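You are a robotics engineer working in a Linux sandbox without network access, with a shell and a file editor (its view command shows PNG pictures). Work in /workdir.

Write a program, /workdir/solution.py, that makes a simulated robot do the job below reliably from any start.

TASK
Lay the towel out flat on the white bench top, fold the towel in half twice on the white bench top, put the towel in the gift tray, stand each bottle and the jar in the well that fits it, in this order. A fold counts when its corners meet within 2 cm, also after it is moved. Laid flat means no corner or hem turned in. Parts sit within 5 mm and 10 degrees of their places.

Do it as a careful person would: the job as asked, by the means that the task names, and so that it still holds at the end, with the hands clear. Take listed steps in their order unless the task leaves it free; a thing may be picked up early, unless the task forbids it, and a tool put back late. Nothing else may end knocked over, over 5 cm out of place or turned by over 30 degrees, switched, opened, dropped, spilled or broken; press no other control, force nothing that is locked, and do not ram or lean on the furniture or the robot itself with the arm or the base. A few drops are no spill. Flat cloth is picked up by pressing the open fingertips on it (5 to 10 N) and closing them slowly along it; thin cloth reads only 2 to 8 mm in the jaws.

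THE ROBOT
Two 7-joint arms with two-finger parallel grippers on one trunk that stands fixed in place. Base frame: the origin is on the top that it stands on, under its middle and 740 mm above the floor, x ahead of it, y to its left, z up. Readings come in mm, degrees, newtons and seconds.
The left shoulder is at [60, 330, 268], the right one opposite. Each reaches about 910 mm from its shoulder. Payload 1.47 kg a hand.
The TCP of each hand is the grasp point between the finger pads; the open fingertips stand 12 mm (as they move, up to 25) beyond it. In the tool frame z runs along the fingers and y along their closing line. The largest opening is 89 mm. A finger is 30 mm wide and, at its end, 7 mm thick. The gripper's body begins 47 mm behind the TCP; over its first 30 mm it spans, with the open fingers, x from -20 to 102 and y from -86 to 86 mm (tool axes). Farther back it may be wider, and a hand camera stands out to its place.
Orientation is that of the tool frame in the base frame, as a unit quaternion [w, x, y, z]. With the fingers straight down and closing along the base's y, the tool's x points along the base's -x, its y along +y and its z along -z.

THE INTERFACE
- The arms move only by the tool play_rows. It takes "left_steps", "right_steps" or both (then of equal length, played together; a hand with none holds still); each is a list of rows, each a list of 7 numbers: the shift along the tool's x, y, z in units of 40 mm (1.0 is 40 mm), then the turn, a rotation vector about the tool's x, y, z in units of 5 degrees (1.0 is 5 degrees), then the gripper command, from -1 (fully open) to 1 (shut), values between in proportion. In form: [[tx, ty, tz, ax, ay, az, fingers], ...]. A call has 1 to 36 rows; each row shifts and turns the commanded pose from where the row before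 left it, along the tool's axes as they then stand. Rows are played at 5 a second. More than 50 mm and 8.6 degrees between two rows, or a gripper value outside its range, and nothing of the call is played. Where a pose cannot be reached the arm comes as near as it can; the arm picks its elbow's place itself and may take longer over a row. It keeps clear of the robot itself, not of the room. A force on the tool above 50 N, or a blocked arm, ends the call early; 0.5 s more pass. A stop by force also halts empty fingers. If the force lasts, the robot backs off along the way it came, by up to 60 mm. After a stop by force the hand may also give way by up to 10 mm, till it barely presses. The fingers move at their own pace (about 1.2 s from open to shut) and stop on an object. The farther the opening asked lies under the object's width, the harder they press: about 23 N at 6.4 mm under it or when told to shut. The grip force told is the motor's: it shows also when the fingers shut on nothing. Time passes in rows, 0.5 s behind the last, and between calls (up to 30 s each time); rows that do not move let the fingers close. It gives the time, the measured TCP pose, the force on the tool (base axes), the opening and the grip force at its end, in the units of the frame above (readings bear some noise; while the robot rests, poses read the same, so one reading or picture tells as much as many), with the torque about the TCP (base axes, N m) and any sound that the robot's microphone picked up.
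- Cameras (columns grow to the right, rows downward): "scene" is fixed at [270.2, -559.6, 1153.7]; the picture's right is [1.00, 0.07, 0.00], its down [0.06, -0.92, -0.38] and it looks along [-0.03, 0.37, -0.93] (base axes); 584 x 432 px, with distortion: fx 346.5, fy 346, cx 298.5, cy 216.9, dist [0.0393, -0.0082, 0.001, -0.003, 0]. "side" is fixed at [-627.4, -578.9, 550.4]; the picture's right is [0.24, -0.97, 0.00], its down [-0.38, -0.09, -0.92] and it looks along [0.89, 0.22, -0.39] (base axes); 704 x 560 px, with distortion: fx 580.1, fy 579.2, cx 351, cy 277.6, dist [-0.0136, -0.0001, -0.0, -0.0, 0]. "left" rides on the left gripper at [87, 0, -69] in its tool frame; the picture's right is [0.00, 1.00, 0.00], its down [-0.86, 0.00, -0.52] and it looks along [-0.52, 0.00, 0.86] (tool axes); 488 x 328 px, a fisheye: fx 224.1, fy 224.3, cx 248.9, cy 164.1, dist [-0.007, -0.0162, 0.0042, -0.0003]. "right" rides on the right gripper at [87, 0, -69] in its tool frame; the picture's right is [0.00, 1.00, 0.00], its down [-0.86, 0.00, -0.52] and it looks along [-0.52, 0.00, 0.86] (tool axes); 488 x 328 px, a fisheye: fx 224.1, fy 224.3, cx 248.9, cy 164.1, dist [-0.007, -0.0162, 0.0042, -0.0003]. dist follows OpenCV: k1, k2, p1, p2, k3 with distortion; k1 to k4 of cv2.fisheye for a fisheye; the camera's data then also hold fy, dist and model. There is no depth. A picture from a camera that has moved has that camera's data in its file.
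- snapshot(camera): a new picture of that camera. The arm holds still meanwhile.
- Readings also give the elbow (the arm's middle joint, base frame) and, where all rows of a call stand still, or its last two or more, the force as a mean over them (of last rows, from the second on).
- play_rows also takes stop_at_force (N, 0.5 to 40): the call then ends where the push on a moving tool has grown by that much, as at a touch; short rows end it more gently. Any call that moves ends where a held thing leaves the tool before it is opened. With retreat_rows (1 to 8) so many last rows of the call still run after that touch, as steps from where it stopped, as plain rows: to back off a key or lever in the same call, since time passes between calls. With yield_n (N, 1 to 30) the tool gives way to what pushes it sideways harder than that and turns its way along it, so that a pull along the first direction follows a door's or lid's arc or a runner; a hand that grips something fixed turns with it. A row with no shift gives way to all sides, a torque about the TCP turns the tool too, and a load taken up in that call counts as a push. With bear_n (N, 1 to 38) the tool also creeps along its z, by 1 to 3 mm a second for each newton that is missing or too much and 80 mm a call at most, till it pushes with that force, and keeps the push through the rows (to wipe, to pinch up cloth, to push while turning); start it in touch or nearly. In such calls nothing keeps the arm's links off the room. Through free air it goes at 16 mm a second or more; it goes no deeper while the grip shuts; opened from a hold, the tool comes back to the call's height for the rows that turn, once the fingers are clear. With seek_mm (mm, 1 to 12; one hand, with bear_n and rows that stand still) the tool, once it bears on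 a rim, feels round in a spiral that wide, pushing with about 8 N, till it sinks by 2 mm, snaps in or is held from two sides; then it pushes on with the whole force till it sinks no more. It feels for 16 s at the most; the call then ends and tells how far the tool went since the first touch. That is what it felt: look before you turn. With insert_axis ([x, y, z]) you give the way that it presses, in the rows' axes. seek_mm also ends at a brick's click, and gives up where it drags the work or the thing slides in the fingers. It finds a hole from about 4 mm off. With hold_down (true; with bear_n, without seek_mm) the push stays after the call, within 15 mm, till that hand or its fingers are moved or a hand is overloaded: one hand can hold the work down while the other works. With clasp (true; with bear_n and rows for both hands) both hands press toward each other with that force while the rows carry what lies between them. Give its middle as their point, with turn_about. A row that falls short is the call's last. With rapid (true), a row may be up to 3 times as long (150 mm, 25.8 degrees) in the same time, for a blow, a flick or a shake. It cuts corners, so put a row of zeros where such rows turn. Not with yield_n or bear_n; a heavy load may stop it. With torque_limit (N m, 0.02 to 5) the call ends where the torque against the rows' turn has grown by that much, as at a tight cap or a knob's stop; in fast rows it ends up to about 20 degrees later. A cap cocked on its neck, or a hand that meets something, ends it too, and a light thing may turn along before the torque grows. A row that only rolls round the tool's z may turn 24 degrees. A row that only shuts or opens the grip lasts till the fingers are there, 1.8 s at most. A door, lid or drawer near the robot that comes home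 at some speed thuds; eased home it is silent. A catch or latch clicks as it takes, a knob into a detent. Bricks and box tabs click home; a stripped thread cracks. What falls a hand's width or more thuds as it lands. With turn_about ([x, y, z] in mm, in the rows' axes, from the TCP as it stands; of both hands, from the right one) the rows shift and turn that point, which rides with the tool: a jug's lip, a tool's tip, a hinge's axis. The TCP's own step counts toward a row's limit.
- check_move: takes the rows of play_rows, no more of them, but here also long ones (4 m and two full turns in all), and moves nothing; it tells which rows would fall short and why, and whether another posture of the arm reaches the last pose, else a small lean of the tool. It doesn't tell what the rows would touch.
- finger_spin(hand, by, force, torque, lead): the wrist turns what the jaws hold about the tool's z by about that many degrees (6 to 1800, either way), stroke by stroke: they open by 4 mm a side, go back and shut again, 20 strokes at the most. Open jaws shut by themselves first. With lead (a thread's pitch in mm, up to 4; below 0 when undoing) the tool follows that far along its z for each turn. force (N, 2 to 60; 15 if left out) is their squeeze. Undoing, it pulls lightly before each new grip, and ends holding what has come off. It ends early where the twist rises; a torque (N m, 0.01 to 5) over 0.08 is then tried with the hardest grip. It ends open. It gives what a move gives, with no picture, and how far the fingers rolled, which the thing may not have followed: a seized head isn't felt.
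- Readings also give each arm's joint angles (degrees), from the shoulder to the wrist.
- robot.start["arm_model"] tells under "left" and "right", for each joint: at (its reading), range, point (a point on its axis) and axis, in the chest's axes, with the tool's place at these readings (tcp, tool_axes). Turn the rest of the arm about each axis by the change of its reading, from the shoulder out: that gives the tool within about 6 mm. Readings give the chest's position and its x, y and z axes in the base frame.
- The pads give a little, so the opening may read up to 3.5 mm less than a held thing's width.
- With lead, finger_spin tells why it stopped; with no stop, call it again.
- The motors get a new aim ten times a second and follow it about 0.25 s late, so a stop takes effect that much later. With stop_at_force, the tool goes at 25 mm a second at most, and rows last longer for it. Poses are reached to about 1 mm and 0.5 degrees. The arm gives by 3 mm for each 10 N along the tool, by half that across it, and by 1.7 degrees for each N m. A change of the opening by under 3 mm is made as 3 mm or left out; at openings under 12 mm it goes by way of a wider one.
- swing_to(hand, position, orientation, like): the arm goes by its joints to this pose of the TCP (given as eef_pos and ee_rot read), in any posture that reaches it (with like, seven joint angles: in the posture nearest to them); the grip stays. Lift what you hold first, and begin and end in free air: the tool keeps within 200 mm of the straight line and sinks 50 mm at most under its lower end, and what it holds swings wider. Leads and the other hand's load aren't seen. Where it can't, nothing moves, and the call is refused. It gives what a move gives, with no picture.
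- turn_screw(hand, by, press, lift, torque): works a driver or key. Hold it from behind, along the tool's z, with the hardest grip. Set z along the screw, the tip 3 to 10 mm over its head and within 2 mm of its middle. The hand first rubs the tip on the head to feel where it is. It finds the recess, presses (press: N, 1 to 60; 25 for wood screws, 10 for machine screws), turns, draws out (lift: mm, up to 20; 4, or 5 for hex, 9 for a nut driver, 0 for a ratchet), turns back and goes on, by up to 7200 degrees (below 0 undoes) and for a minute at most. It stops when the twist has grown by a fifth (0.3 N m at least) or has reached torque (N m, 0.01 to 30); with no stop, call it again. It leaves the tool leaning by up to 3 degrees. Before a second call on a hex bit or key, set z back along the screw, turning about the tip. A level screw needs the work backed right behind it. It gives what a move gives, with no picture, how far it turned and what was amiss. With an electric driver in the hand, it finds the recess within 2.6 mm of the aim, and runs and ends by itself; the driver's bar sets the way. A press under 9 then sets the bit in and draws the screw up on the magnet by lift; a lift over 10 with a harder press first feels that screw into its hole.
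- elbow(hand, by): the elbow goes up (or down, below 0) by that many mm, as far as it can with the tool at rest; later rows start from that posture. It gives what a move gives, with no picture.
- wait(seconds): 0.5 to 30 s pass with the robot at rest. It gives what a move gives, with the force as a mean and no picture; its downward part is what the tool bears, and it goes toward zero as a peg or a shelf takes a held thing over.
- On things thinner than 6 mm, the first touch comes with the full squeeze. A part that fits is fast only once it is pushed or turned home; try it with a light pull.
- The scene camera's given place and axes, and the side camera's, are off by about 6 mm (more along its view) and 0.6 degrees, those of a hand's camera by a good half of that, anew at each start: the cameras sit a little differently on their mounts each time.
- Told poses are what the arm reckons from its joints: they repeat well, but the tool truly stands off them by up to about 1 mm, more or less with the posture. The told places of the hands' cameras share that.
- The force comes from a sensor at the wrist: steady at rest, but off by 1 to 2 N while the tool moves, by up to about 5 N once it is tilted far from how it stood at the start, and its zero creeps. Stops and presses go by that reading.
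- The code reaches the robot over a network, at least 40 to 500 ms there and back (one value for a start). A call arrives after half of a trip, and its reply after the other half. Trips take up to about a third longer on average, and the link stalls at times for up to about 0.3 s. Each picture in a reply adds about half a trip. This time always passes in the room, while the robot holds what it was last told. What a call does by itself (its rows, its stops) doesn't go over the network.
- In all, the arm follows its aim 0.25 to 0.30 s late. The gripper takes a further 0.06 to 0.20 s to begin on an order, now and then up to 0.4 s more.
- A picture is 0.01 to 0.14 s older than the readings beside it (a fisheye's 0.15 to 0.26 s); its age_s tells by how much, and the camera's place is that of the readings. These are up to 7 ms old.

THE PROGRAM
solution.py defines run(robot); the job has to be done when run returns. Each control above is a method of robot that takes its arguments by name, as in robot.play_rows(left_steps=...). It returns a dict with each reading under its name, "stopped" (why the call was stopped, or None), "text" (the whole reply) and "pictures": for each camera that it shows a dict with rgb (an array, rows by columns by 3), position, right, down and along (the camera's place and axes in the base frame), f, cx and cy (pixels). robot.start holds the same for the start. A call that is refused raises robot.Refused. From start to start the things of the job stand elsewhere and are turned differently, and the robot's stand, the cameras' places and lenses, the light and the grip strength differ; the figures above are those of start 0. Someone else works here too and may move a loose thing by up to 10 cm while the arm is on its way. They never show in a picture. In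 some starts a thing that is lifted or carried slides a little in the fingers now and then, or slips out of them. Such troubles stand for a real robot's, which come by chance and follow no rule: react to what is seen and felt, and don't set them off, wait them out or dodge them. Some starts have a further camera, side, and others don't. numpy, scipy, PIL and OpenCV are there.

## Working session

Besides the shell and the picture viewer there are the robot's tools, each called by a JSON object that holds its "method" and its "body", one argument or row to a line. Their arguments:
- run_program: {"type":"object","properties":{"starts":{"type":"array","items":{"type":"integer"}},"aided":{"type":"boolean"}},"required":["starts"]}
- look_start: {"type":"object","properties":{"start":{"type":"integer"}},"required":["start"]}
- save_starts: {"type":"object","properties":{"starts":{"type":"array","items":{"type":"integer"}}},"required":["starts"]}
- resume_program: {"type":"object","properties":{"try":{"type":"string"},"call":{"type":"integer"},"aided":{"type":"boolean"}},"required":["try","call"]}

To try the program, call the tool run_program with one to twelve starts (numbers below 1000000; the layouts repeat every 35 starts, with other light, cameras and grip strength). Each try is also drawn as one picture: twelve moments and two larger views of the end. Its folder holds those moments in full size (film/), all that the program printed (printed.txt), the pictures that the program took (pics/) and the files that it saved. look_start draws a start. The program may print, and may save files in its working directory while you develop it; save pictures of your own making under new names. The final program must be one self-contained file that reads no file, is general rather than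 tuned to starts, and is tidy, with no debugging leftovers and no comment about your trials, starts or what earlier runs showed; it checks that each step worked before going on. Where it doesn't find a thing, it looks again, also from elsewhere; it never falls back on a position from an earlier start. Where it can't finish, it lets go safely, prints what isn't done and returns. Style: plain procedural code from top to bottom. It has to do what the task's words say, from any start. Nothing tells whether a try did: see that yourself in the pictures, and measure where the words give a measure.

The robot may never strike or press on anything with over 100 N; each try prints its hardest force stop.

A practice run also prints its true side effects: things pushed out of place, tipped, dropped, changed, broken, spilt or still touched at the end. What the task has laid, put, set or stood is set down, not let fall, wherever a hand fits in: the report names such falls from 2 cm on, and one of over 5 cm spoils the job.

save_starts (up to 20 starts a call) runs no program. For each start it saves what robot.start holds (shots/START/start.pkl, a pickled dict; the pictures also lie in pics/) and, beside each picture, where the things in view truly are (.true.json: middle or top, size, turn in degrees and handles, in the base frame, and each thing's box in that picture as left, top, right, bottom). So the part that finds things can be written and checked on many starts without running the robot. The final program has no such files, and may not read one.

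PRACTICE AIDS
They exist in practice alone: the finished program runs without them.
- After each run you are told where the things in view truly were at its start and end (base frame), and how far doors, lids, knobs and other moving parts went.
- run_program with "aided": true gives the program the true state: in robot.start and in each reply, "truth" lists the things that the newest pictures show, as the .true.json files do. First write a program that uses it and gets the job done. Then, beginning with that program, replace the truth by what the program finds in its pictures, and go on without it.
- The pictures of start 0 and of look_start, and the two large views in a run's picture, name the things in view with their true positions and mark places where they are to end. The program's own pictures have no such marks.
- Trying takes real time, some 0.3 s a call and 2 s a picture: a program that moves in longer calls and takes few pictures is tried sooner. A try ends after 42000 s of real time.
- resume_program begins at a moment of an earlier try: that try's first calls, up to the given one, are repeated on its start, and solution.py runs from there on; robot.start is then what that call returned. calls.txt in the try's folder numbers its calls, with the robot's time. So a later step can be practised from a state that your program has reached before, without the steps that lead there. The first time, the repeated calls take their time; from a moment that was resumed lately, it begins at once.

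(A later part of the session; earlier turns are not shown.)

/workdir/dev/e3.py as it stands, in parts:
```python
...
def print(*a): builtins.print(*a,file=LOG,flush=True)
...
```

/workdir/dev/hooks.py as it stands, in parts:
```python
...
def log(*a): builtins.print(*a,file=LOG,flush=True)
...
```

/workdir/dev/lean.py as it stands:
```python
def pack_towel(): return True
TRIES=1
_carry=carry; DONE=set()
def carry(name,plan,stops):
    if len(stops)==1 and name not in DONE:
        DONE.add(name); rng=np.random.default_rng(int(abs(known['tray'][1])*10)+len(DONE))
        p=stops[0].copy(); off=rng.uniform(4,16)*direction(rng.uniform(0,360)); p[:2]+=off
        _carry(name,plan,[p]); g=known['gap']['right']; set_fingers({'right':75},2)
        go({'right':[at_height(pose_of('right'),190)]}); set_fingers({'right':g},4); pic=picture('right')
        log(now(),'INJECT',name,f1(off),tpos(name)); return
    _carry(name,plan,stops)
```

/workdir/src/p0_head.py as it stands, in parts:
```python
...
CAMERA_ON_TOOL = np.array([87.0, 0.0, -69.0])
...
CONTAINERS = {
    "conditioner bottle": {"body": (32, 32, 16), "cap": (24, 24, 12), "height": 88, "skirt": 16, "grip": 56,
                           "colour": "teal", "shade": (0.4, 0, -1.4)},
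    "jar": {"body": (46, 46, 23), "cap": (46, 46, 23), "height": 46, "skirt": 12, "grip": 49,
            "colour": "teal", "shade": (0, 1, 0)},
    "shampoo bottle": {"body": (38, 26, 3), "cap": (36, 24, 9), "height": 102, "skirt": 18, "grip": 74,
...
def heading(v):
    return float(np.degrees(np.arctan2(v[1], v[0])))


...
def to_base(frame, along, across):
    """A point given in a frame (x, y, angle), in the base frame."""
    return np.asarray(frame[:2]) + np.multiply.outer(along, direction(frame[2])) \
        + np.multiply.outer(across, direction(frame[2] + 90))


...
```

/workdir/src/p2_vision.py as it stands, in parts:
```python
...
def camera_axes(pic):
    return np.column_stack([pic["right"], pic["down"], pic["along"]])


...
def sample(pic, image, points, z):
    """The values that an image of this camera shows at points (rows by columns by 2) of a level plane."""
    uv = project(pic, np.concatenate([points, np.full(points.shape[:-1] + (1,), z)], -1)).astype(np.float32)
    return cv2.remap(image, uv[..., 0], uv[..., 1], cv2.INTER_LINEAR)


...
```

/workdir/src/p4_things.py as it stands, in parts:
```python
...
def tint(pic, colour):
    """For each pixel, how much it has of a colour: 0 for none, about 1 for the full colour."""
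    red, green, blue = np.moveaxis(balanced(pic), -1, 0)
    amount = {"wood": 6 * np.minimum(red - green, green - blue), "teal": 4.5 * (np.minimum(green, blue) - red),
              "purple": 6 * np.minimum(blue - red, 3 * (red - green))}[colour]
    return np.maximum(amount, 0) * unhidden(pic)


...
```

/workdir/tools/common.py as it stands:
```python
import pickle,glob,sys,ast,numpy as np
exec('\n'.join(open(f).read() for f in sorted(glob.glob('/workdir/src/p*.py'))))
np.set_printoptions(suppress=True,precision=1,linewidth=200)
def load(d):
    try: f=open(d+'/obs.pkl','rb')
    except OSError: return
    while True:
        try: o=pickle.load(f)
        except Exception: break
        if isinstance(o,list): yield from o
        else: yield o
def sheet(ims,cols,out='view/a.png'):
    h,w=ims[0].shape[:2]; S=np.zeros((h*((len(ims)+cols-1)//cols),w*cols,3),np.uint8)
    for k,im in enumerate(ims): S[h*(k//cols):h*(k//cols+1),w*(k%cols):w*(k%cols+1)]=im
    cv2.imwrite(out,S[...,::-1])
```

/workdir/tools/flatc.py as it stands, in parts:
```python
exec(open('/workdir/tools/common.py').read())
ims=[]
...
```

```bash
cd /workdir; cat > tools/clog.sh <<'P'
#!/bin/bash
# clog.sh NNN [n]: container logs, repeats cut
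cd /workdir; for d in runs/$1*; do echo "== $d"; grep -vE "\] (tray|mount|well|clear)" $d/log.txt | sed 's/np.float64//g; s/ bottle//; s/\.0\b//g; s/, /,/g; s/conditioner/cond/' | sed -E 's/([0-9])\.[0-9]\b/\1/g' | cut -c1-${W:-130} | head -${2:-30}; done
P
chmod +x tools/clog.sh; tools/clog.sh 102 26
```

```text
== runs/102_start0
[c28 44s] look shampoo ([57,-514,119],0,0) ([58,-514,51],-62,0)
[c31 48s] look jar ([340,-605,-0],0,0) ([341,-605,23],-178,0)
[c34 50s] look cond ([221,-576,0],0,0) ([222,-576,44],-48,0)
[c36 52s] look cond ([221,-576,0],0,0) ([222,-576,44],-48,0)
[c44 68s] take cond ([221,-576,56,-60,0,0],32,180,'m',50,'ahead',-0) r [222,-576,77,-60] gap 30/21N F[0,0,-1]
[c51 82s] INJECT cond [-4,-8] ([499,-249,16],177,90)
[c51 82s] seat cond r [495,-344,190,-90] gap 24/0N F[0,0,0]
[c54 85s] look cond None ([499,-249,16],177,90)
[c59 92s] look cond ([499,-248,90],0,32) ([499,-249,16],177,90)
[c61 94s] look cond ([499,-250,90],0,32) ([499,-249,16],177,90)
[c68 111s] take cond ([499,-240,32,90,-25,0],32,None,'m',156,'ahead',-9) r [500,-241,52,90] gap 30/20N F[1,0,-1]
[c71 119s] ASIDE cond [469,-180,54,125,65,0] ([460,-167,44],-64,0)
[c74 124s] look cond ([459,-167,-0],0,0) ([460,-167,44],-64,0)
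[c76 126s] look cond ([459,-167,0],0,0) ([460,-167,44],-64,0)
[c84 141s] take cond ([459,-167,56,15,0,0],32,0,'m',50,'ahead',0) r [459,-167,76,15] gap 30/20N F[0,0,-1]
[c90 153s] seat cond r [500,-336,60,90] gap 47/0N F[0,0,0]
[c93 156s] look cond ([500,-335,-0],5,0) ([500,-335,49],11,0)
[c95 160s] look jar ([341,-605,-0],0,0) ([341,-605,23],-178,0)
[c103 174s] take jar ([341,-605,49,-45,0,0],46,180,'m',15,'ahead',-0) r [341,-606,68,-45] gap 45/22N F[0,0,-1]
   STOP [c104 174s] stopped in row 13 (right hand): the held thing left the tool; the commanded pose is now the measured one
[c111 186s] INJECT jar [3,-8] ([483,-547,23],139,0)
[c111 186s] seat jar r [503,-473,191,-90] gap 39/0N F[0,0,0]
[c114 189s] look jar None ([483,-547,23],139,0)
[c117 191s] look jar ([482,-547,-0],0,0) ([483,-547,23],139,0)
[c119 193s] look jar ([482,-547,0],0,0) ([483,-547,23],139,0)
[c127 204s] take jar ([482,-547,49,-45,0,0],46,180,'m',15,'ahead',-0) r [482,-547,68,-45] gap 46/22N F[0,0,-1]
== runs/102_start13
[c31 47s] look shampoo ([460,-299,39],0,0) ([461,-300,51],-140,0)
[c34 51s] look jar ([310,-336,0],0,0) ([310,-337,23],162,0)
[c37 54s] look cond ([382,-334,-0],0,0) ([383,-334,44],79,0)
[c39 57s] look cond ([382,-334,0],0,0) ([383,-334,44],79,0)
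[c47 73s] take cond ([382,-334,56,-134,0,0],32,180,'m',15,'ahead',-0) r [382,-334,76,-135] gap 31/16N F[0,0,-1]
[c55 89s] INJECT cond [-12,-1] ([590,-89,16],90,90)
[c55 89s] seat cond r [487,-86,190,-90] gap 25/0N F[0,0,0]
[c58 93s] look cond None ([590,-89,16],90,90)
[c63 100s] look cond ([589,-87,0],0,32) ([590,-89,16],90,90)
[c65 102s] look cond ([589,-87,0],0,32) ([590,-89,16],90,90)
[c73 121s] take cond ([589,-87,32,0,0,0],32,None,'m',30,'ahead',0) r [589,-88,52,0] gap 31/15N F[0,0,-1]
[c77 131s] ASIDE cond [469,70,32,-60,0,0] ([470,69,16],29,90)
[c80 135s] look cond ([469,70,300],0,32) ([470,69,16],29,90)
[c82 137s] look cond ([469,70,300],0,32) ([470,69,16],29,90)
[c89 153s] take cond ([474,61,32,-60,-25,0],32,None,'m',27,'ahead',-10) r [474,61,52,-60] gap 31/16N F[0,0,-1]
[c92 163s] ASIDE cond [469,70,54,-60,65,0] ([477,56,44],93,0)
[c95 168s] look cond ([477,56,-0],0,0) ([477,56,44],93,0)
[c97 171s] look cond ([477,56,0],0,0) ([477,56,44],93,0)
[c106 189s] take cond ([477,56,56,45,0,0],32,0,'m',50,'ahead',-0) r [478,58,76,45] gap 31/15N F[0,0,-1]
[c113 203s] seat cond r [501,-83,60,90] gap 47/0N F[0,0,0]
[c116 208s] look cond ([501,-83,-0],5,0) ([501,-84,49],137,0)
[c118 212s] look jar ([310,-336,0],0,0) ([310,-337,23],162,0)
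[c124 223s] take jar None r [319,-337,169,0] gap 88/0N F[0,0,0]
[c129 229s] look jar ([255,-294,-0],0,0) ([256,-295,23],163,0)
[c131 231s] look jar ([255,-294,-0],0,0) ([256,-295,23],163,0)
[c140 247s] take jar ([255,-294,52,44,-12,0],46,330,'m',16,'ahead',0) r [256,-294,73,45] gap 45/18N F[0,0,-1]
== runs/102_start18
[c22 34s] look shampoo ([271,-837,91],0,0) ([271,-837,51],-91,0)
[c27 40s] look jar ([182,-782,-0],0,0) ([181,-782,23],159,0)
[c30 42s] look cond ([379,-818,-0],0,0) ([378,-819,44],-2,0)
[c32 45s] look cond ([379,-819,-0],0,0) ([378,-819,44],-2,0)
[c40 58s] take cond ([379,-819,56,-45,0,0],32,180,'m',21,'ahead',0) r [379,-818,76,-45] gap 31/14N F[0,1,-1]
[c47 70s] INJECT cond [12,-0] ([415,-535,21],-92,90)
[c47 70s] seat cond r [513,-534,191,-90] gap 25/0N F[0,0,0]
[c50 74s] look cond None ([415,-535,21],-92,90)
[c55 79s] look cond ([419,-533,180],26,32) ([415,-535,21],-92,90)
[c57 80s] look cond ([419,-533,180],26,32) ([415,-535,21],-92,90)
[c65 97s] take cond None r [409,-534,185,-180] gap 48/0N F[0,0,0]
[c68 100s] look cond ([419,-533,180],26,32) ([415,-535,21],-92,90)
[c70 102s] look cond ([419,-533,180],26,32) ([415,-535,21],-92,90)
[c78 117s] take cond None r [409,-534,186,-180] gap 47/0N F[0,1,0]
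[c81 120s] look cond ([419,-533,180],26,32) ([415,-535,21],-92,90)
[c83 122s] look cond ([419,-533,180],26,32) ([415,-535,21],-92,90)
[c91 137s] take cond None r [409,-536,184,-180] gap 47/0N F[0,1,0]
[c94 140s] look cond ([419,-533,180],26,32) ([415,-535,21],-92,90)
[c96 142s] look cond ([419,-531,180],26,32) ([415,-535,21],-92,90)
[c104 157s] take cond None r [409,-534,184,-180] gap 48/0N F[0,0,0]
[c107 160s] look cond ([419,-533,180],26,32) ([415,-535,21],-92,90)
[c109 162s] look cond ([419,-533,180],26,32) ([415,-535,21],-92,90)
[c117 177s] take cond None r [409,-534,185,-180] gap 48/0N F[1,0,0]
[c120 181s] look cond ([419,-533,180],26,32) ([415,-535,21],-92,90)
[c122 182s] look cond ([419,-533,180],26,32) ([415,-535,21],-92,90)
[c130 198s] take cond None r [409,-534,185,-180] gap 47/0N F[0,0,0]
== runs/102_start27
[c22 35s] look shampoo ([417,-817,90],0,0) ([417,-817,51],-90,0)
[c27 42s] look jar ([84,-781,0],0,0) ([84,-781,23],-1,0)
[c30 45s] look cond ([305,-802,-0],0,0) ([305,-801,44],-13,0)
[c32 48s] look cond ([305,-801,-0],0,0) ([305,-801,44],-13,0)
[c40 63s] take cond ([305,-801,56,-60,0,0],32,180,'m',27,'ahead',0) r [305,-801,77,-60] gap 30/16N F[0,0,-1]
[c47 76s] INJECT cond [10,6] ([500,-534,49],-49,0)
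[c47 76s] seat cond r [510,-528,190,-90] gap 25/0N F[0,0,0]
[c50 81s] look cond None ([500,-534,49],-49,0)
[c56 88s] look cond ([499,-534,-0],5,0) ([500,-534,49],-49,0)
[c60 98s] look jar ([83,-781,-0],0,0) ([84,-781,23],-1,0)
[c68 110s] take jar ([83,-781,49,-90,0,0],46,180,'m',15,'ahead',-2) r [84,-782,69,-90] gap 46/24N F[0,0,-1]
[c75 125s] INJECT jar [12,-1] ([502,-662,36],-4,56)
[c75 125s] seat jar r [512,-667,190,-90] gap 39/0N F[0,0,0]
[c78 130s] look jar None ([502,-662,36],-4,56)
[c81 135s] look jar None ([502,-662,36],-4,56)
[c87 143s] look jar None ([502,-662,36],-4,56)
[c93 154s] look jar ([511,-662,180],26,46) ([502,-662,36],-4,56)
[c95 156s] look jar ([513,-662,180],26,46) ([502,-662,36],-4,56)
[c102 170s] take jar ([503,-662,69,-180,-25,0],46,None,'m',25,'ahead',-10) r [504,-662,90,-180] gap 44/18N F[-1,0,-1]
[c105 183s] ASIDE jar [259,-785,33,38,65,0] ([280,-770,23],-139,0)
[c110 190s] look jar ([279,-769,-0],0,0) ([280,-770,23],-139,0)
[c112 192s] look jar ([279,-769,-0],0,0) ([280,-770,23],-139,0)
[c120 206s] take jar ([279,-769,49,-60,0,0],46,180,'m',15,'ahead',-0) r [280,-770,69,-60] gap 45/24N F[1,0,-1]
[c126 219s] seat jar r [500,-665,54,-90] gap 61/0N F[0,0,0]
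[c131 226s] look jar ([499,-665,-0],5,0) ([500,-665,28],-169,0)
[c133 228s] look shampoo ([417,-817,91],0,0) ([417,-817,51],-90,0)
== runs/102_start36
[c26 43s] look shampoo ([271,-599,162],0,0) ([271,-600,51],162,0)
[c31 49s] look jar ([67,-518,0],0,0) ([68,-519,23],73,0)
[c34 53s] look cond ([441,-578,0],0,0) ([441,-579,44],-88,0)
[c36 55s] look cond ([441,-578,-0],0,0) ([441,-579,44],-88,0)
[c44 71s] take cond ([441,-578,56,-30,0,0],32,180,'m',50,'ahead',0) r [441,-577,76,-30] gap 31/16N F[0,0,-1]
[c51 84s] INJECT cond [-12,8] ([708,-140,16],52,90)
[c51 84s] seat cond r [486,-325,190,-90] gap 25/0N F[0,0,0]
[c54 87s] look cond None ([708,-140,16],52,90)
[c59 94s] look cond ([709,-139,320],0,32) ([708,-140,16],52,90)
[c61 95s] look cond ([709,-139,320],0,32) ([708,-140,16],52,90)
   STOP [c62 95s] stopped in row 33 (right hand): the arm was blocked (hand on something outside); the commanded pose is now the m
[c62 104s]       ~~~~^^
  File "solution.py",line 1814,in stand_containers
    draw_from_tray(name)
    ~~~~~~~~~~~~~~^^^^^^
  File "solution.py",line 1899,in g
    out=f(*a,**k); after(out,*a,**k); return out
  File "solution.py",line 1792,in draw_from_tray
    travel({"right": at_height(top,170)},{"right": 0})
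    ~~~~~~^^^^^^^^^^^^^^^^^^^^^^^^^^^^^^^^^^^^^^^^^^^^^^
  File "solution.py",line 363,in travel
    go(leg,gaps)
    ~~^^^^^^^^^^^
  File "solution.py",line 280,in go
    raise Trouble("an arm was stopped: " + stopped)
<run_path>.Trouble: an arm was stopped: stopped in row 33 (right hand): the arm was blocked (hand on something outside); the comma
== runs/102_start4
[c30 39s] look shampoo ([576,-284,61],0,0) ([576,-286,51],63,0)
[c39 49s] look jar ([82,-225,0],0,0) ([82,-226,23],-134,0)
[c46 57s] look cond ([426,-450,-0],0,0) ([426,-450,44],12,0)
[c48 59s] look cond ([426,-449,-0],0,0) ([426,-450,44],12,0)
[c56 71s] take cond ([426,-449,56,-15,0,0],32,180,'m',46,'ahead',0) r [426,-450,76,-15] gap 30/19N F[0,0,-1]
[c65 85s] INJECT cond [-4,-5] ([513,-47,16],13,90)
[c65 85s] seat cond r [495,-138,189,-90] gap 24/0N F[0,0,0]
[c68 88s] look cond None ([513,-47,16],13,90)
[c73 94s] look cond ([511,-47,100],0,32) ([513,-47,16],13,90)
[c75 95s] look cond ([513,-47,100],0,32) ([513,-47,16],13,90)
[c85 114s] take cond ([511,-37,32,100,-25,0],32,None,'m',117,'ahead',-10) r [512,-37,52,100] gap 30/20N F[0,0,-1]
[c88 123s] ASIDE cond [471,21,54,145,65,0] ([458,30,44],29,0)
[c94 131s] look cond ([458,30,0],0,0) ([458,30,44],29,0)
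[c96 133s] look cond ([458,30,-0],0,0) ([458,30,44],29,0)
[c106 148s] take cond ([458,30,56,44,0,0],32,0,'m',50,'ahead',-0) r [459,30,76,45] gap 31/20N F[0,0,0]
[c113 160s] seat cond r [500,-134,60,90] gap 47/0N F[0,0,0]
[c116 164s] look cond ([500,-134,0],5,0) ([500,-135,49],74,0)
[c119 168s] look jar ([82,-225,0],0,0) ([82,-226,23],-134,0)
[c129 184s] take jar ([82,-225,55,75,-24,0],46,45,'m',9,'ahead',0) r [82,-225,75,75] gap 46/21N F[0,0,-1]
[c138 199s] INJECT jar [-10,6] ([500,-266,36],-76,46)
[c138 199s] seat jar r [489,-259,189,135] gap 39/0N F[0,0,0]
[c142 204s] look jar None ([500,-266,36],-76,46)
[c148 211s] look jar ([483,-267,0],26,46) ([500,-266,36],-76,46)
[c154 217s] look jar ([483,-267,0],26,46) ([500,-266,36],-76,46)
[c165 234s] take jar ([483,-267,69,-0,15,0],46,None,'m',28,'ahead',0) r [483,-268,89,0] gap 42/20N F[0,0,-1]
[c170 244s] ASIDE jar [331,-383,37,-116,15,0] ([311,-410,23],147,90)
```

```bash
cd /workdir && tools/clog.sh 102_start0 200 | tail -n +28 | head -48; tools/clog.sh 102_start4 200 | tail -n +28 | grep -v "look jar" | head -14; grep -h "INJECT sham" runs/102*/log.txt
```

```text
[c133 216s] seat jar r [499,-464,54,-90] gap 62/0N F[0,0,0]
[c136 220s] look jar ([499,-464,-0],5,0) ([499,-464,28],94,0)
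[c143 229s] look shampoo ([57,-514,118],0,0) ([58,-514,51],-62,0)
[c155 249s] take shampoo ([57,-514,77,-61,-12,0],26,180,'m',25,'ahead',0) r [58,-513,97,-61] gap 25/22N F[0,0,-1]
[c162 264s] INJECT shampoo [-5,-5] ([560,-382,13],0,90)
[c162 264s] seat shampoo r [494,-400,190,-90] gap 19/0N F[0,0,-1]
[c168 272s] look shampoo None ([560,-382,13],0,90)
[c175 282s] look shampoo ([553,-382,90],0,38) ([560,-382,13],0,90)
[c177 284s] look shampoo ([553,-382,90],0,38) ([560,-382,13],0,90)
[c182 297s] DRAW shampoo ([594,-381,13],11,90)
[c186 301s] look shampoo ([593,-382,100],0,38) ([594,-381,13],11,90)
[c188 302s] look shampoo ([593,-382,100],0,38) ([594,-381,13],11,90)
[c195 319s] take shampoo ([595,-392,32,100,-25,0],38,None,'m',4,'ahead',10) r [594,-393,52,100] gap 37/22N F[1,0,-1]
   STOP [c196 319s] stopped in row 11 (right hand): the held thing left the tool; the commanded pose is now the measured one
[c197 327s] ASIDE shampoo [579,-180,41,-89,65,0] ([602,-356,13],-24,90)
[c204 337s] look shampoo ([601,-356,70],0,38) ([602,-356,13],-24,90)
[c206 338s] look shampoo ([601,-356,70],0,38) ([602,-356,13],-24,90)
[c213 356s] take shampoo ([604,-347,32,70,-25,0],38,None,'m',13,'ahead',-9) r [605,-348,52,70] gap 38/22N F[0,0,-1]
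[c216 367s] ASIDE shampoo [579,-180,61,-89,65,0] ([580,-200,51],-176,0)
[c221 374s] look shampoo ([579,-200,3],0,0) ([580,-200,51],-176,0)
[c223 375s] look shampoo ([579,-200,3],0,0) ([580,-200,51],-176,0)
[c231 388s] take shampoo ([579,-200,74,3,0,0],26,0,'m',29,'ahead',1) r [579,-200,95,4] gap 25/0N F[0,0,0]
   STOP [c243 437s] stopped in row 5 (right hand): it sank and bears again,or is held from two sides; the commanded pose is now th
   STOP [c246 450s] stopped in row 5 (right hand): it sank and bears again,or is held from two sides; the commanded pose is now th
   STOP [c252 482s] stopped in row 5 (right hand): it sank and bears again,or is held from two sides; the commanded pose is now th
[c253 496s] seat shampoo r [500,-392,87,87] gap 41/0N F[0,0,0]
[c258 502s] look shampoo ([501,-418,90],26,26) ([501,-407,51],-91,59)
[c260 504s] look shampoo ([503,-418,90],26,26) ([501,-407,51],-91,59)
[c267 521s] take shampoo ([503,-418,64,-90,-15,0],26,None,'m',11,'ahead',-0) r [502,-418,84,-90] gap 25/22N F[0,1,-1]
[c270 532s] ASIDE shampoo [579,-180,32,91,-15,0] ([584,-191,19],0,90)
[c273 536s] look shampoo ([583,-192,270],0,26) ([584,-191,19],0,90)
[c275 538s] look shampoo ([583,-190,270],0,26) ([584,-191,19],0,90)
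[c282 556s] take shampoo ([583,-200,32,-90,-25,0],26,None,'m',35,'ahead',-10) r [583,-201,52,-90] gap 25/22N F[-1,1,-1]
   STOP [c283 556s] stopped in row 10 (right hand): the held thing left the tool; the commanded pose is now the measured one
[c284 561s] ASIDE shampoo [579,-180,61,-89,65,0] ([581,-190,19],-175,90)
[c287 565s] look shampoo ([579,-190,270],0,26) ([581,-190,19],-175,90)
[c289 567s] look shampoo ([579,-190,270],0,26) ([581,-190,19],-175,90)
[c296 581s] take shampoo ([579,-200,32,-90,-25,0],26,None,'m',31,'ahead',-9) r [579,-200,53,-90] gap 25/22N F[0,1,-1]
[c299 590s] ASIDE shampoo [579,-180,61,-89,65,0] ([580,-195,51],94,0)
[c302 595s] look shampoo ([579,-195,93],0,0) ([580,-195,51],94,0)
[c304 597s] look shampoo ([579,-195,94],0,0) ([580,-195,51],94,0)
[c312 613s] take shampoo ([579,-195,74,94,0,0],26,0,'m',29,'ahead',-0) r [579,-196,94,94] gap 25/17N F[0,0,-1]
[c322 630s] seat shampoo r [502,-432,79,87] gap 41/0N F[0,0,0]
[c327 636s] STILL WOUND right [2,0,-30,115,15,68,-112]
[c327 636s] look shampoo ([501,-432,87],5,0) ([502,-432,56],86,0)
[c185 263s] take jar ([304,-418,37,-120,-25,0],46,None,'m',68,'ahead',-9) r [305,-417,57,-120] gap 46/20N F[0,0,-1]
[c188 272s] ASIDE jar [331,-383,33,-116,65,0] ([325,-398,23],-172,0)
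[c204 297s] take jar None r [324,-398,170,-15] gap 61/0N F[0,-1,-1]
[c219 314s] take jar ([399,-427,49,-15,0,0],46,30,'m',15,'ahead',-0) r [399,-428,69,-15] gap 46/21N F[0,0,-1]
[c227 330s] seat jar r [500,-263,55,120] gap 62/0N F[0,0,0]
[c232 335s] look shampoo ([575,-285,62],0,0) ([576,-286,51],63,0)
[c241 354s] take shampoo ([575,-285,74,62,0,0],26,0,'m',18,'ahead',-0) r [575,-284,95,62] gap 25/21N F[0,0,-1]
[c248 363s] INJECT shampoo [2,-4] ([500,-176,63],87,27)
[c248 363s] seat shampoo r [502,-198,190,90] gap 19/0N F[0,0,0]
[c251 366s] look shampoo None ([500,-176,63],87,27)
[c254 368s] look shampoo ([498,-157,88],26,0) ([500,-176,63],87,27)
[c256 370s] look shampoo ([498,-157,87],26,0) ([500,-176,63],87,27)
[c261 375s] take shampoo None r [499,-157,219,88] gap 88/0N F[0,0,0]
[c264 378s] look shampoo ([499,-157,87],26,0) ([500,-176,63],87,27)
[c162 264s] INJECT shampoo bottle [-5.6, -5.6] ([560.0, -382.0, 13.0], 0.0, 90)
[c212 377s] INJECT shampoo bottle [-7.5, 11.7] ([592.0, -126.0, 13.0], 40.0, 90)
[c148 255s] INJECT shampoo bottle [-10.5, 10.3] ([490.0, -584.0, 77.0], -93.0, 0)
[c248 363s] INJECT shampoo bottle [2.6, -4.9] ([500.0, -176.0, 63.0], 87.0, 27)
```

```bash
cd /workdir && for d in runs/08[2-9]* runs/09* runs/10[01]*; do [ -f $d/log.txt ] && awk -v d=$d '/\] take (jar|sham|cond)/{t=$1" "$2" "$4; on=1} /left the tool/{ if(on) print d, t, $2,$3,$6,$7; } /\] (seat|ASIDE)/{on=0}' $d/log.txt; done
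```

```text
runs/082_start104 [c83 154s] jar [c84 154s] row 12
runs/082_start57 [c43 72s] shampoo [c46 75s] row 5
runs/082_start60 [c41 65s] conditioner [c56 94s] row 4
runs/082_start60 [c108 198s] jar [c109 198s] row 8
runs/082_start61 [c66 104s] conditioner [c67 104s] row 7
runs/083_start104 [c68 116s] jar [c69 116s] row 19
runs/083_start39 [c71 99s] jar [c72 99s] row 14
runs/083_start60 [c63 104s] jar [c64 104s] row 4
runs/084_start39 [c128 171s] shampoo [c129 171s] row 5
runs/084_start48 [c66 94s] jar [c67 94s] row 8
runs/088_start48 [c94 419s] jar [c95 419s] row 11
runs/095_start56 [c189 440s] jar [c190 440s] row 11
runs/100_start44 [c222 449s] jar [c223 449s] row 13
runs/101_start42 [c217 470s] shampoo [c218 470s] row 11
```

```bash
cd /workdir && grep -hE "\] well " runs/08[2-9]*/log.txt runs/09*/log.txt runs/10*/log.txt | sed -E 's/.*well ([a-z]+).*\(\[.*, .*, (.*)\], .*, (.*)\)/\1 \2 \3/' | sort | uniq -c | sort -k2,2 -k3n | awk '{printf "%s x%s z%s t%s | ", $2,$1,$3,$4} END {print ""}' | cut -c1-1500; sed -n 228,256p runs/102_start0/calls.txt | cut -c1-150; grep -E "c23[0-9] |c25[0-9] " runs/102_start0/log.txt | cut -c1-200; ls runs/102_start0/pics | tail -32 | tr '\n' ' '
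```

```text
conditioner x1 z44.0 t0 | conditioner x1 z86.0 t0 | conditioner x1 z86.0 t1 | conditioner x2 z87.0 t1 | conditioner x8 z87.0 t0 | conditioner x2 z88.0 t1 | conditioner x10 z88.0 t0 | conditioner x2 z89.0 t1 | conditioner x3 z89.0 t0 | conditioner x1 z90.0 t0 | conditioner x1 z167.0 t0 | conditioner x2 z168.0 t0 | conditioner x2 z168.0 t1 | conditioner x3 z169.0 t0 | conditioner x1 z170.0 t0 | conditioner x1 z171.0 t0 | jar x2 z23.0 t90 | jar x5 z23.0 t0 | jar x3 z28.0 t0 | jar x2 z65.0 t0 | jar x5 z66.0 t0 | jar x1 z67.0 t1 | jar x9 z67.0 t0 | jar x2 z68.0 t0 | jar x1 z69.0 t0 | jar x1 z135.0 t0 | jar x1 z138.0 t0 | jar x2 z139.0 t0 | jar x4 z140.0 t0 | jar x1 z146.0 t0 | jar x1 z146.0 t1 | jar x1 z147.0 t1 | jar x2 z147.0 t0 | jar x3 z148.0 t0 | jar x1 z150.0 t0 | shampoo x2 z13.0 t90 | shampoo x1 z79.0 t31 | shampoo x1 z82.0 t36 | shampoo x1 z102.0 t1 | shampoo x2 z116.0 t0 | shampoo x2 z116.0 t1 | shampoo x3 z117.0 t0 | shampoo x3 z118.0 t0 | shampoo x1 z119.0 t1 | shampoo x1 z127.0 t2 | shampoo x1 z155.0 t1 | shampoo x1 z156.0 t1 | shampoo x1 z157.0 t0 | shampoo x1 z157.0 t1 | shampoo x2 z158.0 t1 | shampoo x3 z158.0 t0 | shampoo x1 z159.0 t0 | shampoo x2 z159.0 t1 | shampoo x1 z160.0 t0 | shampoo x1 z160.0 t1 | shampoo x1 z172.0 t0 | shampoo x1 z174.0 t0 | shampoo x1 z175.0 t1 | shampoo x3 z175.0 t0 | shampoo x1 z176.0 t1 | shampoo x2 z177.0 t1 | shampoo x1 z229.0 t11 | shampoo x1 z237.0 t16 | 
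228 381.6 s play_rows
229 385.3 s play_rows
230 387.4 s play_rows
231 388.5 s play_rows
232 394.2 s play_rows
233 394.3 s snapshot
234 396.1 s play_rows
235 396.9 s play_rows
236 398.1 s play_rows
237 415.3 s play_rows
238 416.2 s play_rows
239 417.3 s play_rows
240 434.5 s play_rows
241 435.6 s play_rows
242 436.7 s play_rows
243 447.5 s play_rows
244 448.5 s play_rows
245 449.5 s play_rows
246 460.5 s play_rows
247 461.4 s play_rows
248 462.8 s play_rows
249 480.3 s play_rows
250 481.1 s play_rows
251 482.3 s play_rows
252 494.6 s play_rows
253 496.5 s play_rows
254 498.1 s play_rows
255 500.0 s play_rows
256 500.1 s snapshot
[c231 388s] take shampoo bottle ([579.9, -200.6, 74.0, 3.8, 0.0, 0.0], 26.0, 0, 'm', 29.2, 'ahead', 1.1) r [579, -200, 95, 4] gap 25.2/0N F[0, 0, 0]
[c233 394s] well shampoo bottle [501.2, -396.5, 90.0] [499.3, -394.4, 90.0] ([501.0, -456.0, 102.0], -90.0, 1)
   STOP [c252 482s] stopped in row 5 (right hand): it sank and bears again, or is held from two sides; the commanded pose is now the measured one
[c253 496s] seat shampoo bottle r [500, -392, 87, 87] gap 41.2/0N F[0, 0, 0]
[c258 502s] look shampoo bottle ([501.3, -418.4, 90.0], 26.0, 26) ([501.0, -407.0, 51.0], -91.0, 59)
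261_right.json 261_right.png 268_right.json 268_right.png 294_right.json 294_right.png 296_right.json 296_right.png 298_right.json 298_right.png 312_right.json 312_right.png 315_right.json 315_right.png 327_right.json 327_right.png 330_right.json 330_right.png 343_right.json 343_right.png 345_right.json 345_right.png 350_right.json 350_right.png 356_right.json 356_right.png 358_right.json 358_right.png 360_right.json 360_right.png 367_right.json 367_right.png 
```

```bash
cd /workdir && grep -E "\] well shampoo.*, (11|16|31|36)\)" runs/08[2-9]*/log.txt runs/09*/log.txt runs/10*/log.txt | cut -c1-170; grep -E "\] well shampoo" runs/102*/log.txt | cut -c1-170; python3 - <<'P'
import json,glob,cv2,numpy as np
ims=[]
for f in sorted(glob.glob('runs/102_start0/pics/*right.json')):
    j=json.load(open(f)); p=j['position']
    if abs(p[0]-500)<12 and p[2]<260 and int(f.split('/')[-1][:3])>170: print(f,np.round(p)); ims.append(cv2.imread(f[:-4]+'png'))
cv2.imwrite('view/a.png',np.hstack(ims[:3]))
P
```

```text
runs/083_start60/log.txt:[c139 243s] well shampoo bottle [500.5, -143.6, 89.9] [499.9, -144.4, 89.9] ([500.0, -235.0, 82.0], 88.0, 36)
runs/084_start60/log.txt:[c114 194s] well shampoo bottle [500.2, -143.2, 90.1] [500.3, -143.7, 90.1] ([500.0, -240.0, 79.0], 88.0, 31)
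runs/101_start37/log.txt:[c239 582s] well shampoo bottle [452.4, -463.0, 99.4] [452.6, -463.8, 103.3] ([444.0, -427.0, 229.0], -81.0, 11)
runs/101_start69/log.txt:[c223 432s] well shampoo bottle [590.7, -156.1, 142.2] [591.6, -156.2, 145.5] ([558.0, -133.0, 237.0], -38.0, 16)
runs/102_start0/log.txt:[c157 256s] well shampoo bottle [499.5, -394.9, 90.0] [499.3, -394.4, 90.0] ([499.0, -350.0, 157.0], -91.0, 1)
runs/102_start0/log.txt:[c233 394s] well shampoo bottle [501.2, -396.5, 90.0] [499.3, -394.4, 90.0] ([501.0, -456.0, 102.0], -90.0, 1)
runs/102_start0/log.txt:[c318 622s] well shampoo bottle [501.0, -432.3, 86.6] [500.3, -431.3, 86.6] ([498.0, -495.0, 117.0], 86.0, 0)
runs/102_start13/log.txt:[c207 368s] well shampoo bottle [500.4, -144.1, 90.0] [500.5, -143.9, 90.0] ([500.0, -207.0, 116.0], -89.0, 0)
runs/102_start13/log.txt:[c253 458s] well shampoo bottle [500.2, -143.8, 90.0] [500.5, -143.9, 90.0] ([500.0, -208.0, 118.0], -89.0, 0)
runs/102_start27/log.txt:[c143 246s] well shampoo bottle [499.9, -594.4, 90.0] [499.7, -594.0, 90.0] ([498.0, -530.0, 158.0], -91.0, 1)
runs/102_start27/log.txt:[c166 280s] well shampoo bottle [499.8, -594.7, 90.0] [499.7, -594.0, 90.0] ([500.0, -530.0, 159.0], -92.0, 1)
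runs/102_start4/log.txt:[c243 356s] well shampoo bottle [499.3, -193.5, 90.0] [500.3, -193.1, 90.0] ([501.0, -257.0, 116.0], 91.0, 1)
runs/102_start0/pics/185_right.json [ 499. -449.  233.]
runs/102_start0/pics/190_right.json [ 494. -500.  240.]
runs/102_start0/pics/268_right.json [ 500. -371.  216.]
runs/102_start0/pics/356_right.json [ 499. -372.  209.]
runs/102_start0/pics/360_right.json [ 504. -408.  208.]
```

View /workdir/view/a.png

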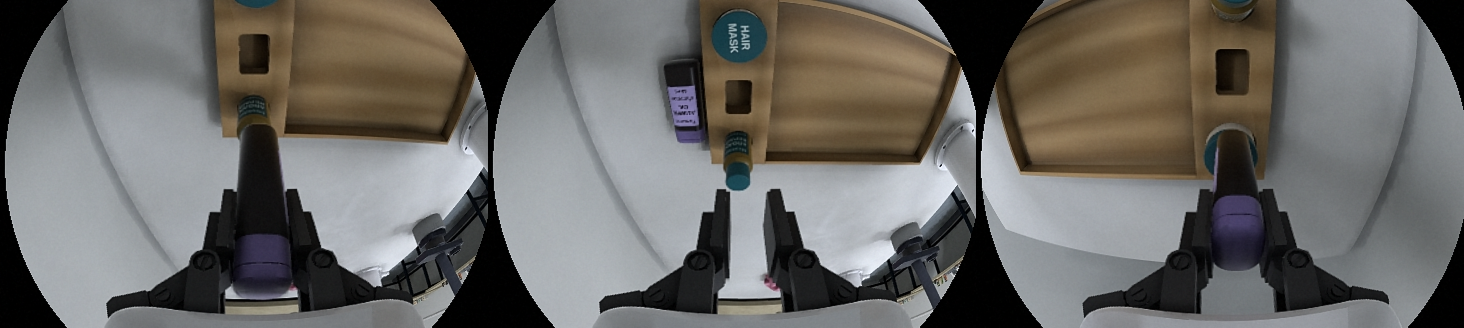

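```bash
cd /workdir; cat > tools/held.py <<'P'
exec(open('/workdir/tools/common.py').read())
import json,re
C=np.column_stack([[0,1,0],[-0.857,0,-0.515],[-0.515,0,0.857]])
def loadpic(f):
    j=json.load(open(f)); j={k:(np.array(v) if isinstance(v,list) else v) for k,v in j.items()}; j['rgb']=cv2.imread(f[:-4]+'png')[...,::-1]; return j
ims=[]
for d in sys.argv[1:]:
    calls=[l.split() for l in open(d+'/calls.txt')]; snaps=[int(c[0]) for c in calls if c[-1]=='snapshot']
    files=[f for f in sorted(glob.glob(d+'/pics/*.json')) if not f.split('/')[-1].startswith('000')]
    for l in open(d+'/log.txt'):
        m=re.match(r'\[c(\d+) .*\] well (jar|\w+ bottle) .*\(\[(.*)\], (.*), (.*)\)',l)
        if not m or int(m[1]) not in snaps: continue
        pic=loadpic(files[snaps.index(int(m[1]))]); name=m[2]; kind=CONTAINERS[name]; c=np.array(eval(m[3]))
        R=camera_axes(pic)@C.T; tcp=pic['position']-R@CAMERA_ON_TOOL; hand=np.array([*tcp,heading(R[:,0])])
        face = to_base(hand[[0, 1, 3]], kind['cap'][0]/2, np.arange(-6, 7))
        holds = kind['grip'] + np.arange(-6, 32, 0.5)
        z=(hand[2] - holds + kind["height"] - kind["skirt"])[:,None,None]
        colour = sample(pic, tint(pic,kind['colour']), np.tile(face,(len(holds),1,1)), z).mean(1)
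        est=holds[np.argmax(colour<0.35*np.maximum.accumulate(colour))]; true=hand[2]-c[2]+kind['height']/2
        print(d[5:],name[:4],'est %.1f true %.1f'%(est,true),np.int32(colour[:44:4]*100))
P
python3 tools/held.py runs/102_* runs/101_start4* runs/101_start5* runs/084_start60 runs/083_start60 runs/082_start60
```

```text
102_start0 cond est 59.5 true 56.6 [50 49 46 41 30  0  0  0  0  0  0]
102_start0 cond est 59.0 true 55.7 [77 78 77 70 50  1  0  0  0  0  0]
102_start0 jar est 43.0 true 94.1 [0 0 0 0 0 0 0 0 0 0 0]
102_start0 jar est 49.5 true 49.4 [87 84 68 37  0  0  0  0  0  0  0]
102_start0 sham est 80.0 true 76.8 [50 50 50 50 48 43 16  0  0  0  0]
102_start0 sham est 100.5 true 95.6 [39 40 49 60 70 79 90 94 95 92 87]
102_start0 sham est 78.0 true 74.2 [90 91 87 81 69 27  0  0  0  0  0]
102_start13 cond est 54.0 true 56.5 [56 52  5  0  0  0  0  0  0  0  0]
102_start13 cond est 53.5 true 55.5 [70 60  0  0  0  0  0  0  7 61 59]
102_start13 jar est 48.5 true 53.1 [94 93 80  0  0  0  0  0  0  0  0]
102_start13 jar est 44.0 true 49.4 [51  0  0  0  0  0  0  0  0  0  0]
102_start13 sham est 73.0 true 75.4 [101 100  82   1   0   0   0   0   0   0   0]
102_start13 sham est 71.0 true 73.3 [92 69  0  0  0  0  0  0  0  0  0]
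102_start18 cond est 58.0 true 56.4 [65 64 61 57 13  0  0  0  0  0  0]
102_start27 cond est 59.5 true 57.2 [66 66 65 61 52  0  0  0  0  0  0]
102_start27 jar est 46.5 true 51.0 [76 68  7  0  0  0  0  0  0  0  0]
102_start27 jar est 48.5 true 49.8 [74 71 67  8  0  0  0  0  0  0  0]
102_start27 sham est 78.0 true 74.9 [80 78 78 76 72 10  0  0  0  0  0]
102_start27 sham est 77.5 true 74.4 [81 79 79 75 67  1  0  0  0  0  0]
102_start36 cond est 61.5 true 57.1 [59 59 57 57 55 42  1  0  0  0  0]
102_start4 cond est 54.5 true 56.0 [56 51 29  0  0  0  0  0  0  0  2]
102_start4 cond est 54.5 true 56.9 [77 71 32  0  0  0  0  0  0  0  0]
102_start4 jar est 54.0 true 55.5 [117 118 116 116 115  79   0   0   0   0   0]
102_start4 jar est 47.5 true 50.4 [126 117  59   0   0   0   0   0   0   0   0]
102_start4 sham est 73.5 true 74.9 [101  96  89   8   0   0   0   0   0   0   0]
101_start42 cond est 58.5 true 57.4 [59 59 56 52 25  0  0  0  0  0  0]
101_start42 jar est 50.0 true 49.8 [80 77 75 49  2  0  0  0  0  0  0]
101_start42 sham est 88.5 true 220.8 [0 1 0 0 1 0 0 0 1 0 0]
101_start42 sham est 83.5 true 80.2 [68 59 67 66 64 62 62 51  8  0  0]
101_start50 cond est 64.0 true 56.6 [55 54 56 56 54 51 42  8  0  0  0]
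101_start50 jar est 58.0 true 52.1 [97 97 95 89 80 74 64 45 14  0  0]
101_start50 sham est 83.0 true 74.3 [71 60 68 67 67 63 61 44  0  0  0]
101_start51 cond est 64.5 true 56.1 [65 64 64 64 63 62 59 31  0  0  0]
101_start51 jar est 56.0 true 49.3 [84 84 79 77 75 72 56  1  0  0  0]
101_start51 sham est 84.5 true 74.1 [84 71 82 83 82 81 81 77 37  0  0]
084_start60 cond est 65.0 true 60.0 [ 0  0 61 66 64 67 67 57  0  0  0]
084_start60 jar est 50.0 true 49.9 [75 72 66 48  1  0  0  0  0  0  0]
084_start60 sham est 68.0 true 111.6 [33 43 40 32 35 33 36 35 40 38 40]
084_start60 sham est 80.0 true 74.5 [96 94 96 93 91 89 29  0  0  0  0]
083_start60 cond est 64.0 true 59.6 [ 0  0 59 62 68 65 65 20  0  0  0]
083_start60 jar est 43.0 true 93.7 [0 0 0 0 0 0 0 0 0 0 0]
083_start60 jar est 49.5 true 49.1 [74 70 69 42  0  0  0  0  0  0  0]
083_start60 sham est 68.0 true 111.0 [ 0  2 29 32 40 37 35 38 43 46 53]
083_start60 sham est 81.0 true 75.3 [56 71 69 69 67 66 45  0  0  0  0]Traceback (most recent call last):
  File "/workdir/tools/held.py", line 13, in <module>
    pic=loadpic(files[snaps.index(int(m[1]))]); name=m[2]; kind=CONTAINERS[name]; c=np.array(eval(m[3]))
                ~~~~~^^^^^^^^^^^^^^^^^^^^^^^^
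IndexError: list index out of range
```

```bash
cd /workdir && for d in runs/078* runs/08* runs/09* runs/10*; do [ -f $d/log.txt ] && awk -v d=$d '/\] well /{c=substr($1,3)+0} /\] seat /{n=substr($1,3)-c; h[n]++; if(n>6) print d,$0} END{}' $d/log.txt; done | cut -c1-150; cat runs/078*/log.txt runs/08*/log.txt runs/09*/log.txt runs/10*/log.txt | grep -c "\] seat "; grep -E "c(4[0-9]|5[0-9]) " runs/082_start60/log.txt | cut -c1-190; grep -E "c(10[5-9]|11[0-9]|12[0-9]) " runs/084_start60/log.txt | cut -c1-190
```

```text
runs/101_start37 [c250 630s] seat shampoo bottle r [452, -468, 92, -80] gap 41.6/0N F[0, 0, 0]
runs/102_start0 [c253 496s] seat shampoo bottle r [500, -392, 87, 87] gap 41.2/0N F[0, 0, 0]
136
   STOP [c40 62s] stopped in row 8 (right hand): the held thing left the tool; the commanded pose is now the measured one
[c41 65s] take conditioner bottle None r [318, -298, 179, 15] gap 25.7/0N F[0, 0, 0]
[c47 75s] look conditioner bottle ([294.4, -347.5, 320.0], 0.0, 32) ([296.0, -348.0, 16.0], -130.0, 90)
[c49 78s] look conditioner bottle ([296.4, -347.5, 320.0], 0.0, 32) ([296.0, -348.0, 16.0], -130.0, 90)
   STOP [c56 94s] stopped in row 4 (right hand): the held thing left the tool; the commanded pose is now the measured one
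[c57 98s] take conditioner bottle None r [319, -342, 152, -40] gap 24.8/0N F[1, 0, 0]
[c112 190s] take shampoo bottle ([331.1, -334.2, 74.0, 58.7, 0.0, 0.0], 26.0, 0, 'm', 30.2, 'ahead', 0.4) r [331, -335, 95, 59] gap 25.1/17N F[0, 0, 0]
[c114 194s] well shampoo bottle [500.2, -143.2, 90.1] [500.3, -143.7, 90.1] ([500.0, -240.0, 79.0], 88.0, 31)
[c118 202s] seat shampoo bottle r [500, -143, 92, 90] gap 41.2/0N F[1, 0, 0]
[c125 210s] look shampoo bottle ([500.3, -193.7, 90.0], 26.0, 26) ([502.0, -199.0, 70.0], -175.0, 90)
[c127 212s] look shampoo bottle ([500.3, -197.7, 90.0], 26.0, 26) ([502.0, -199.0, 70.0], -175.0, 90)
```

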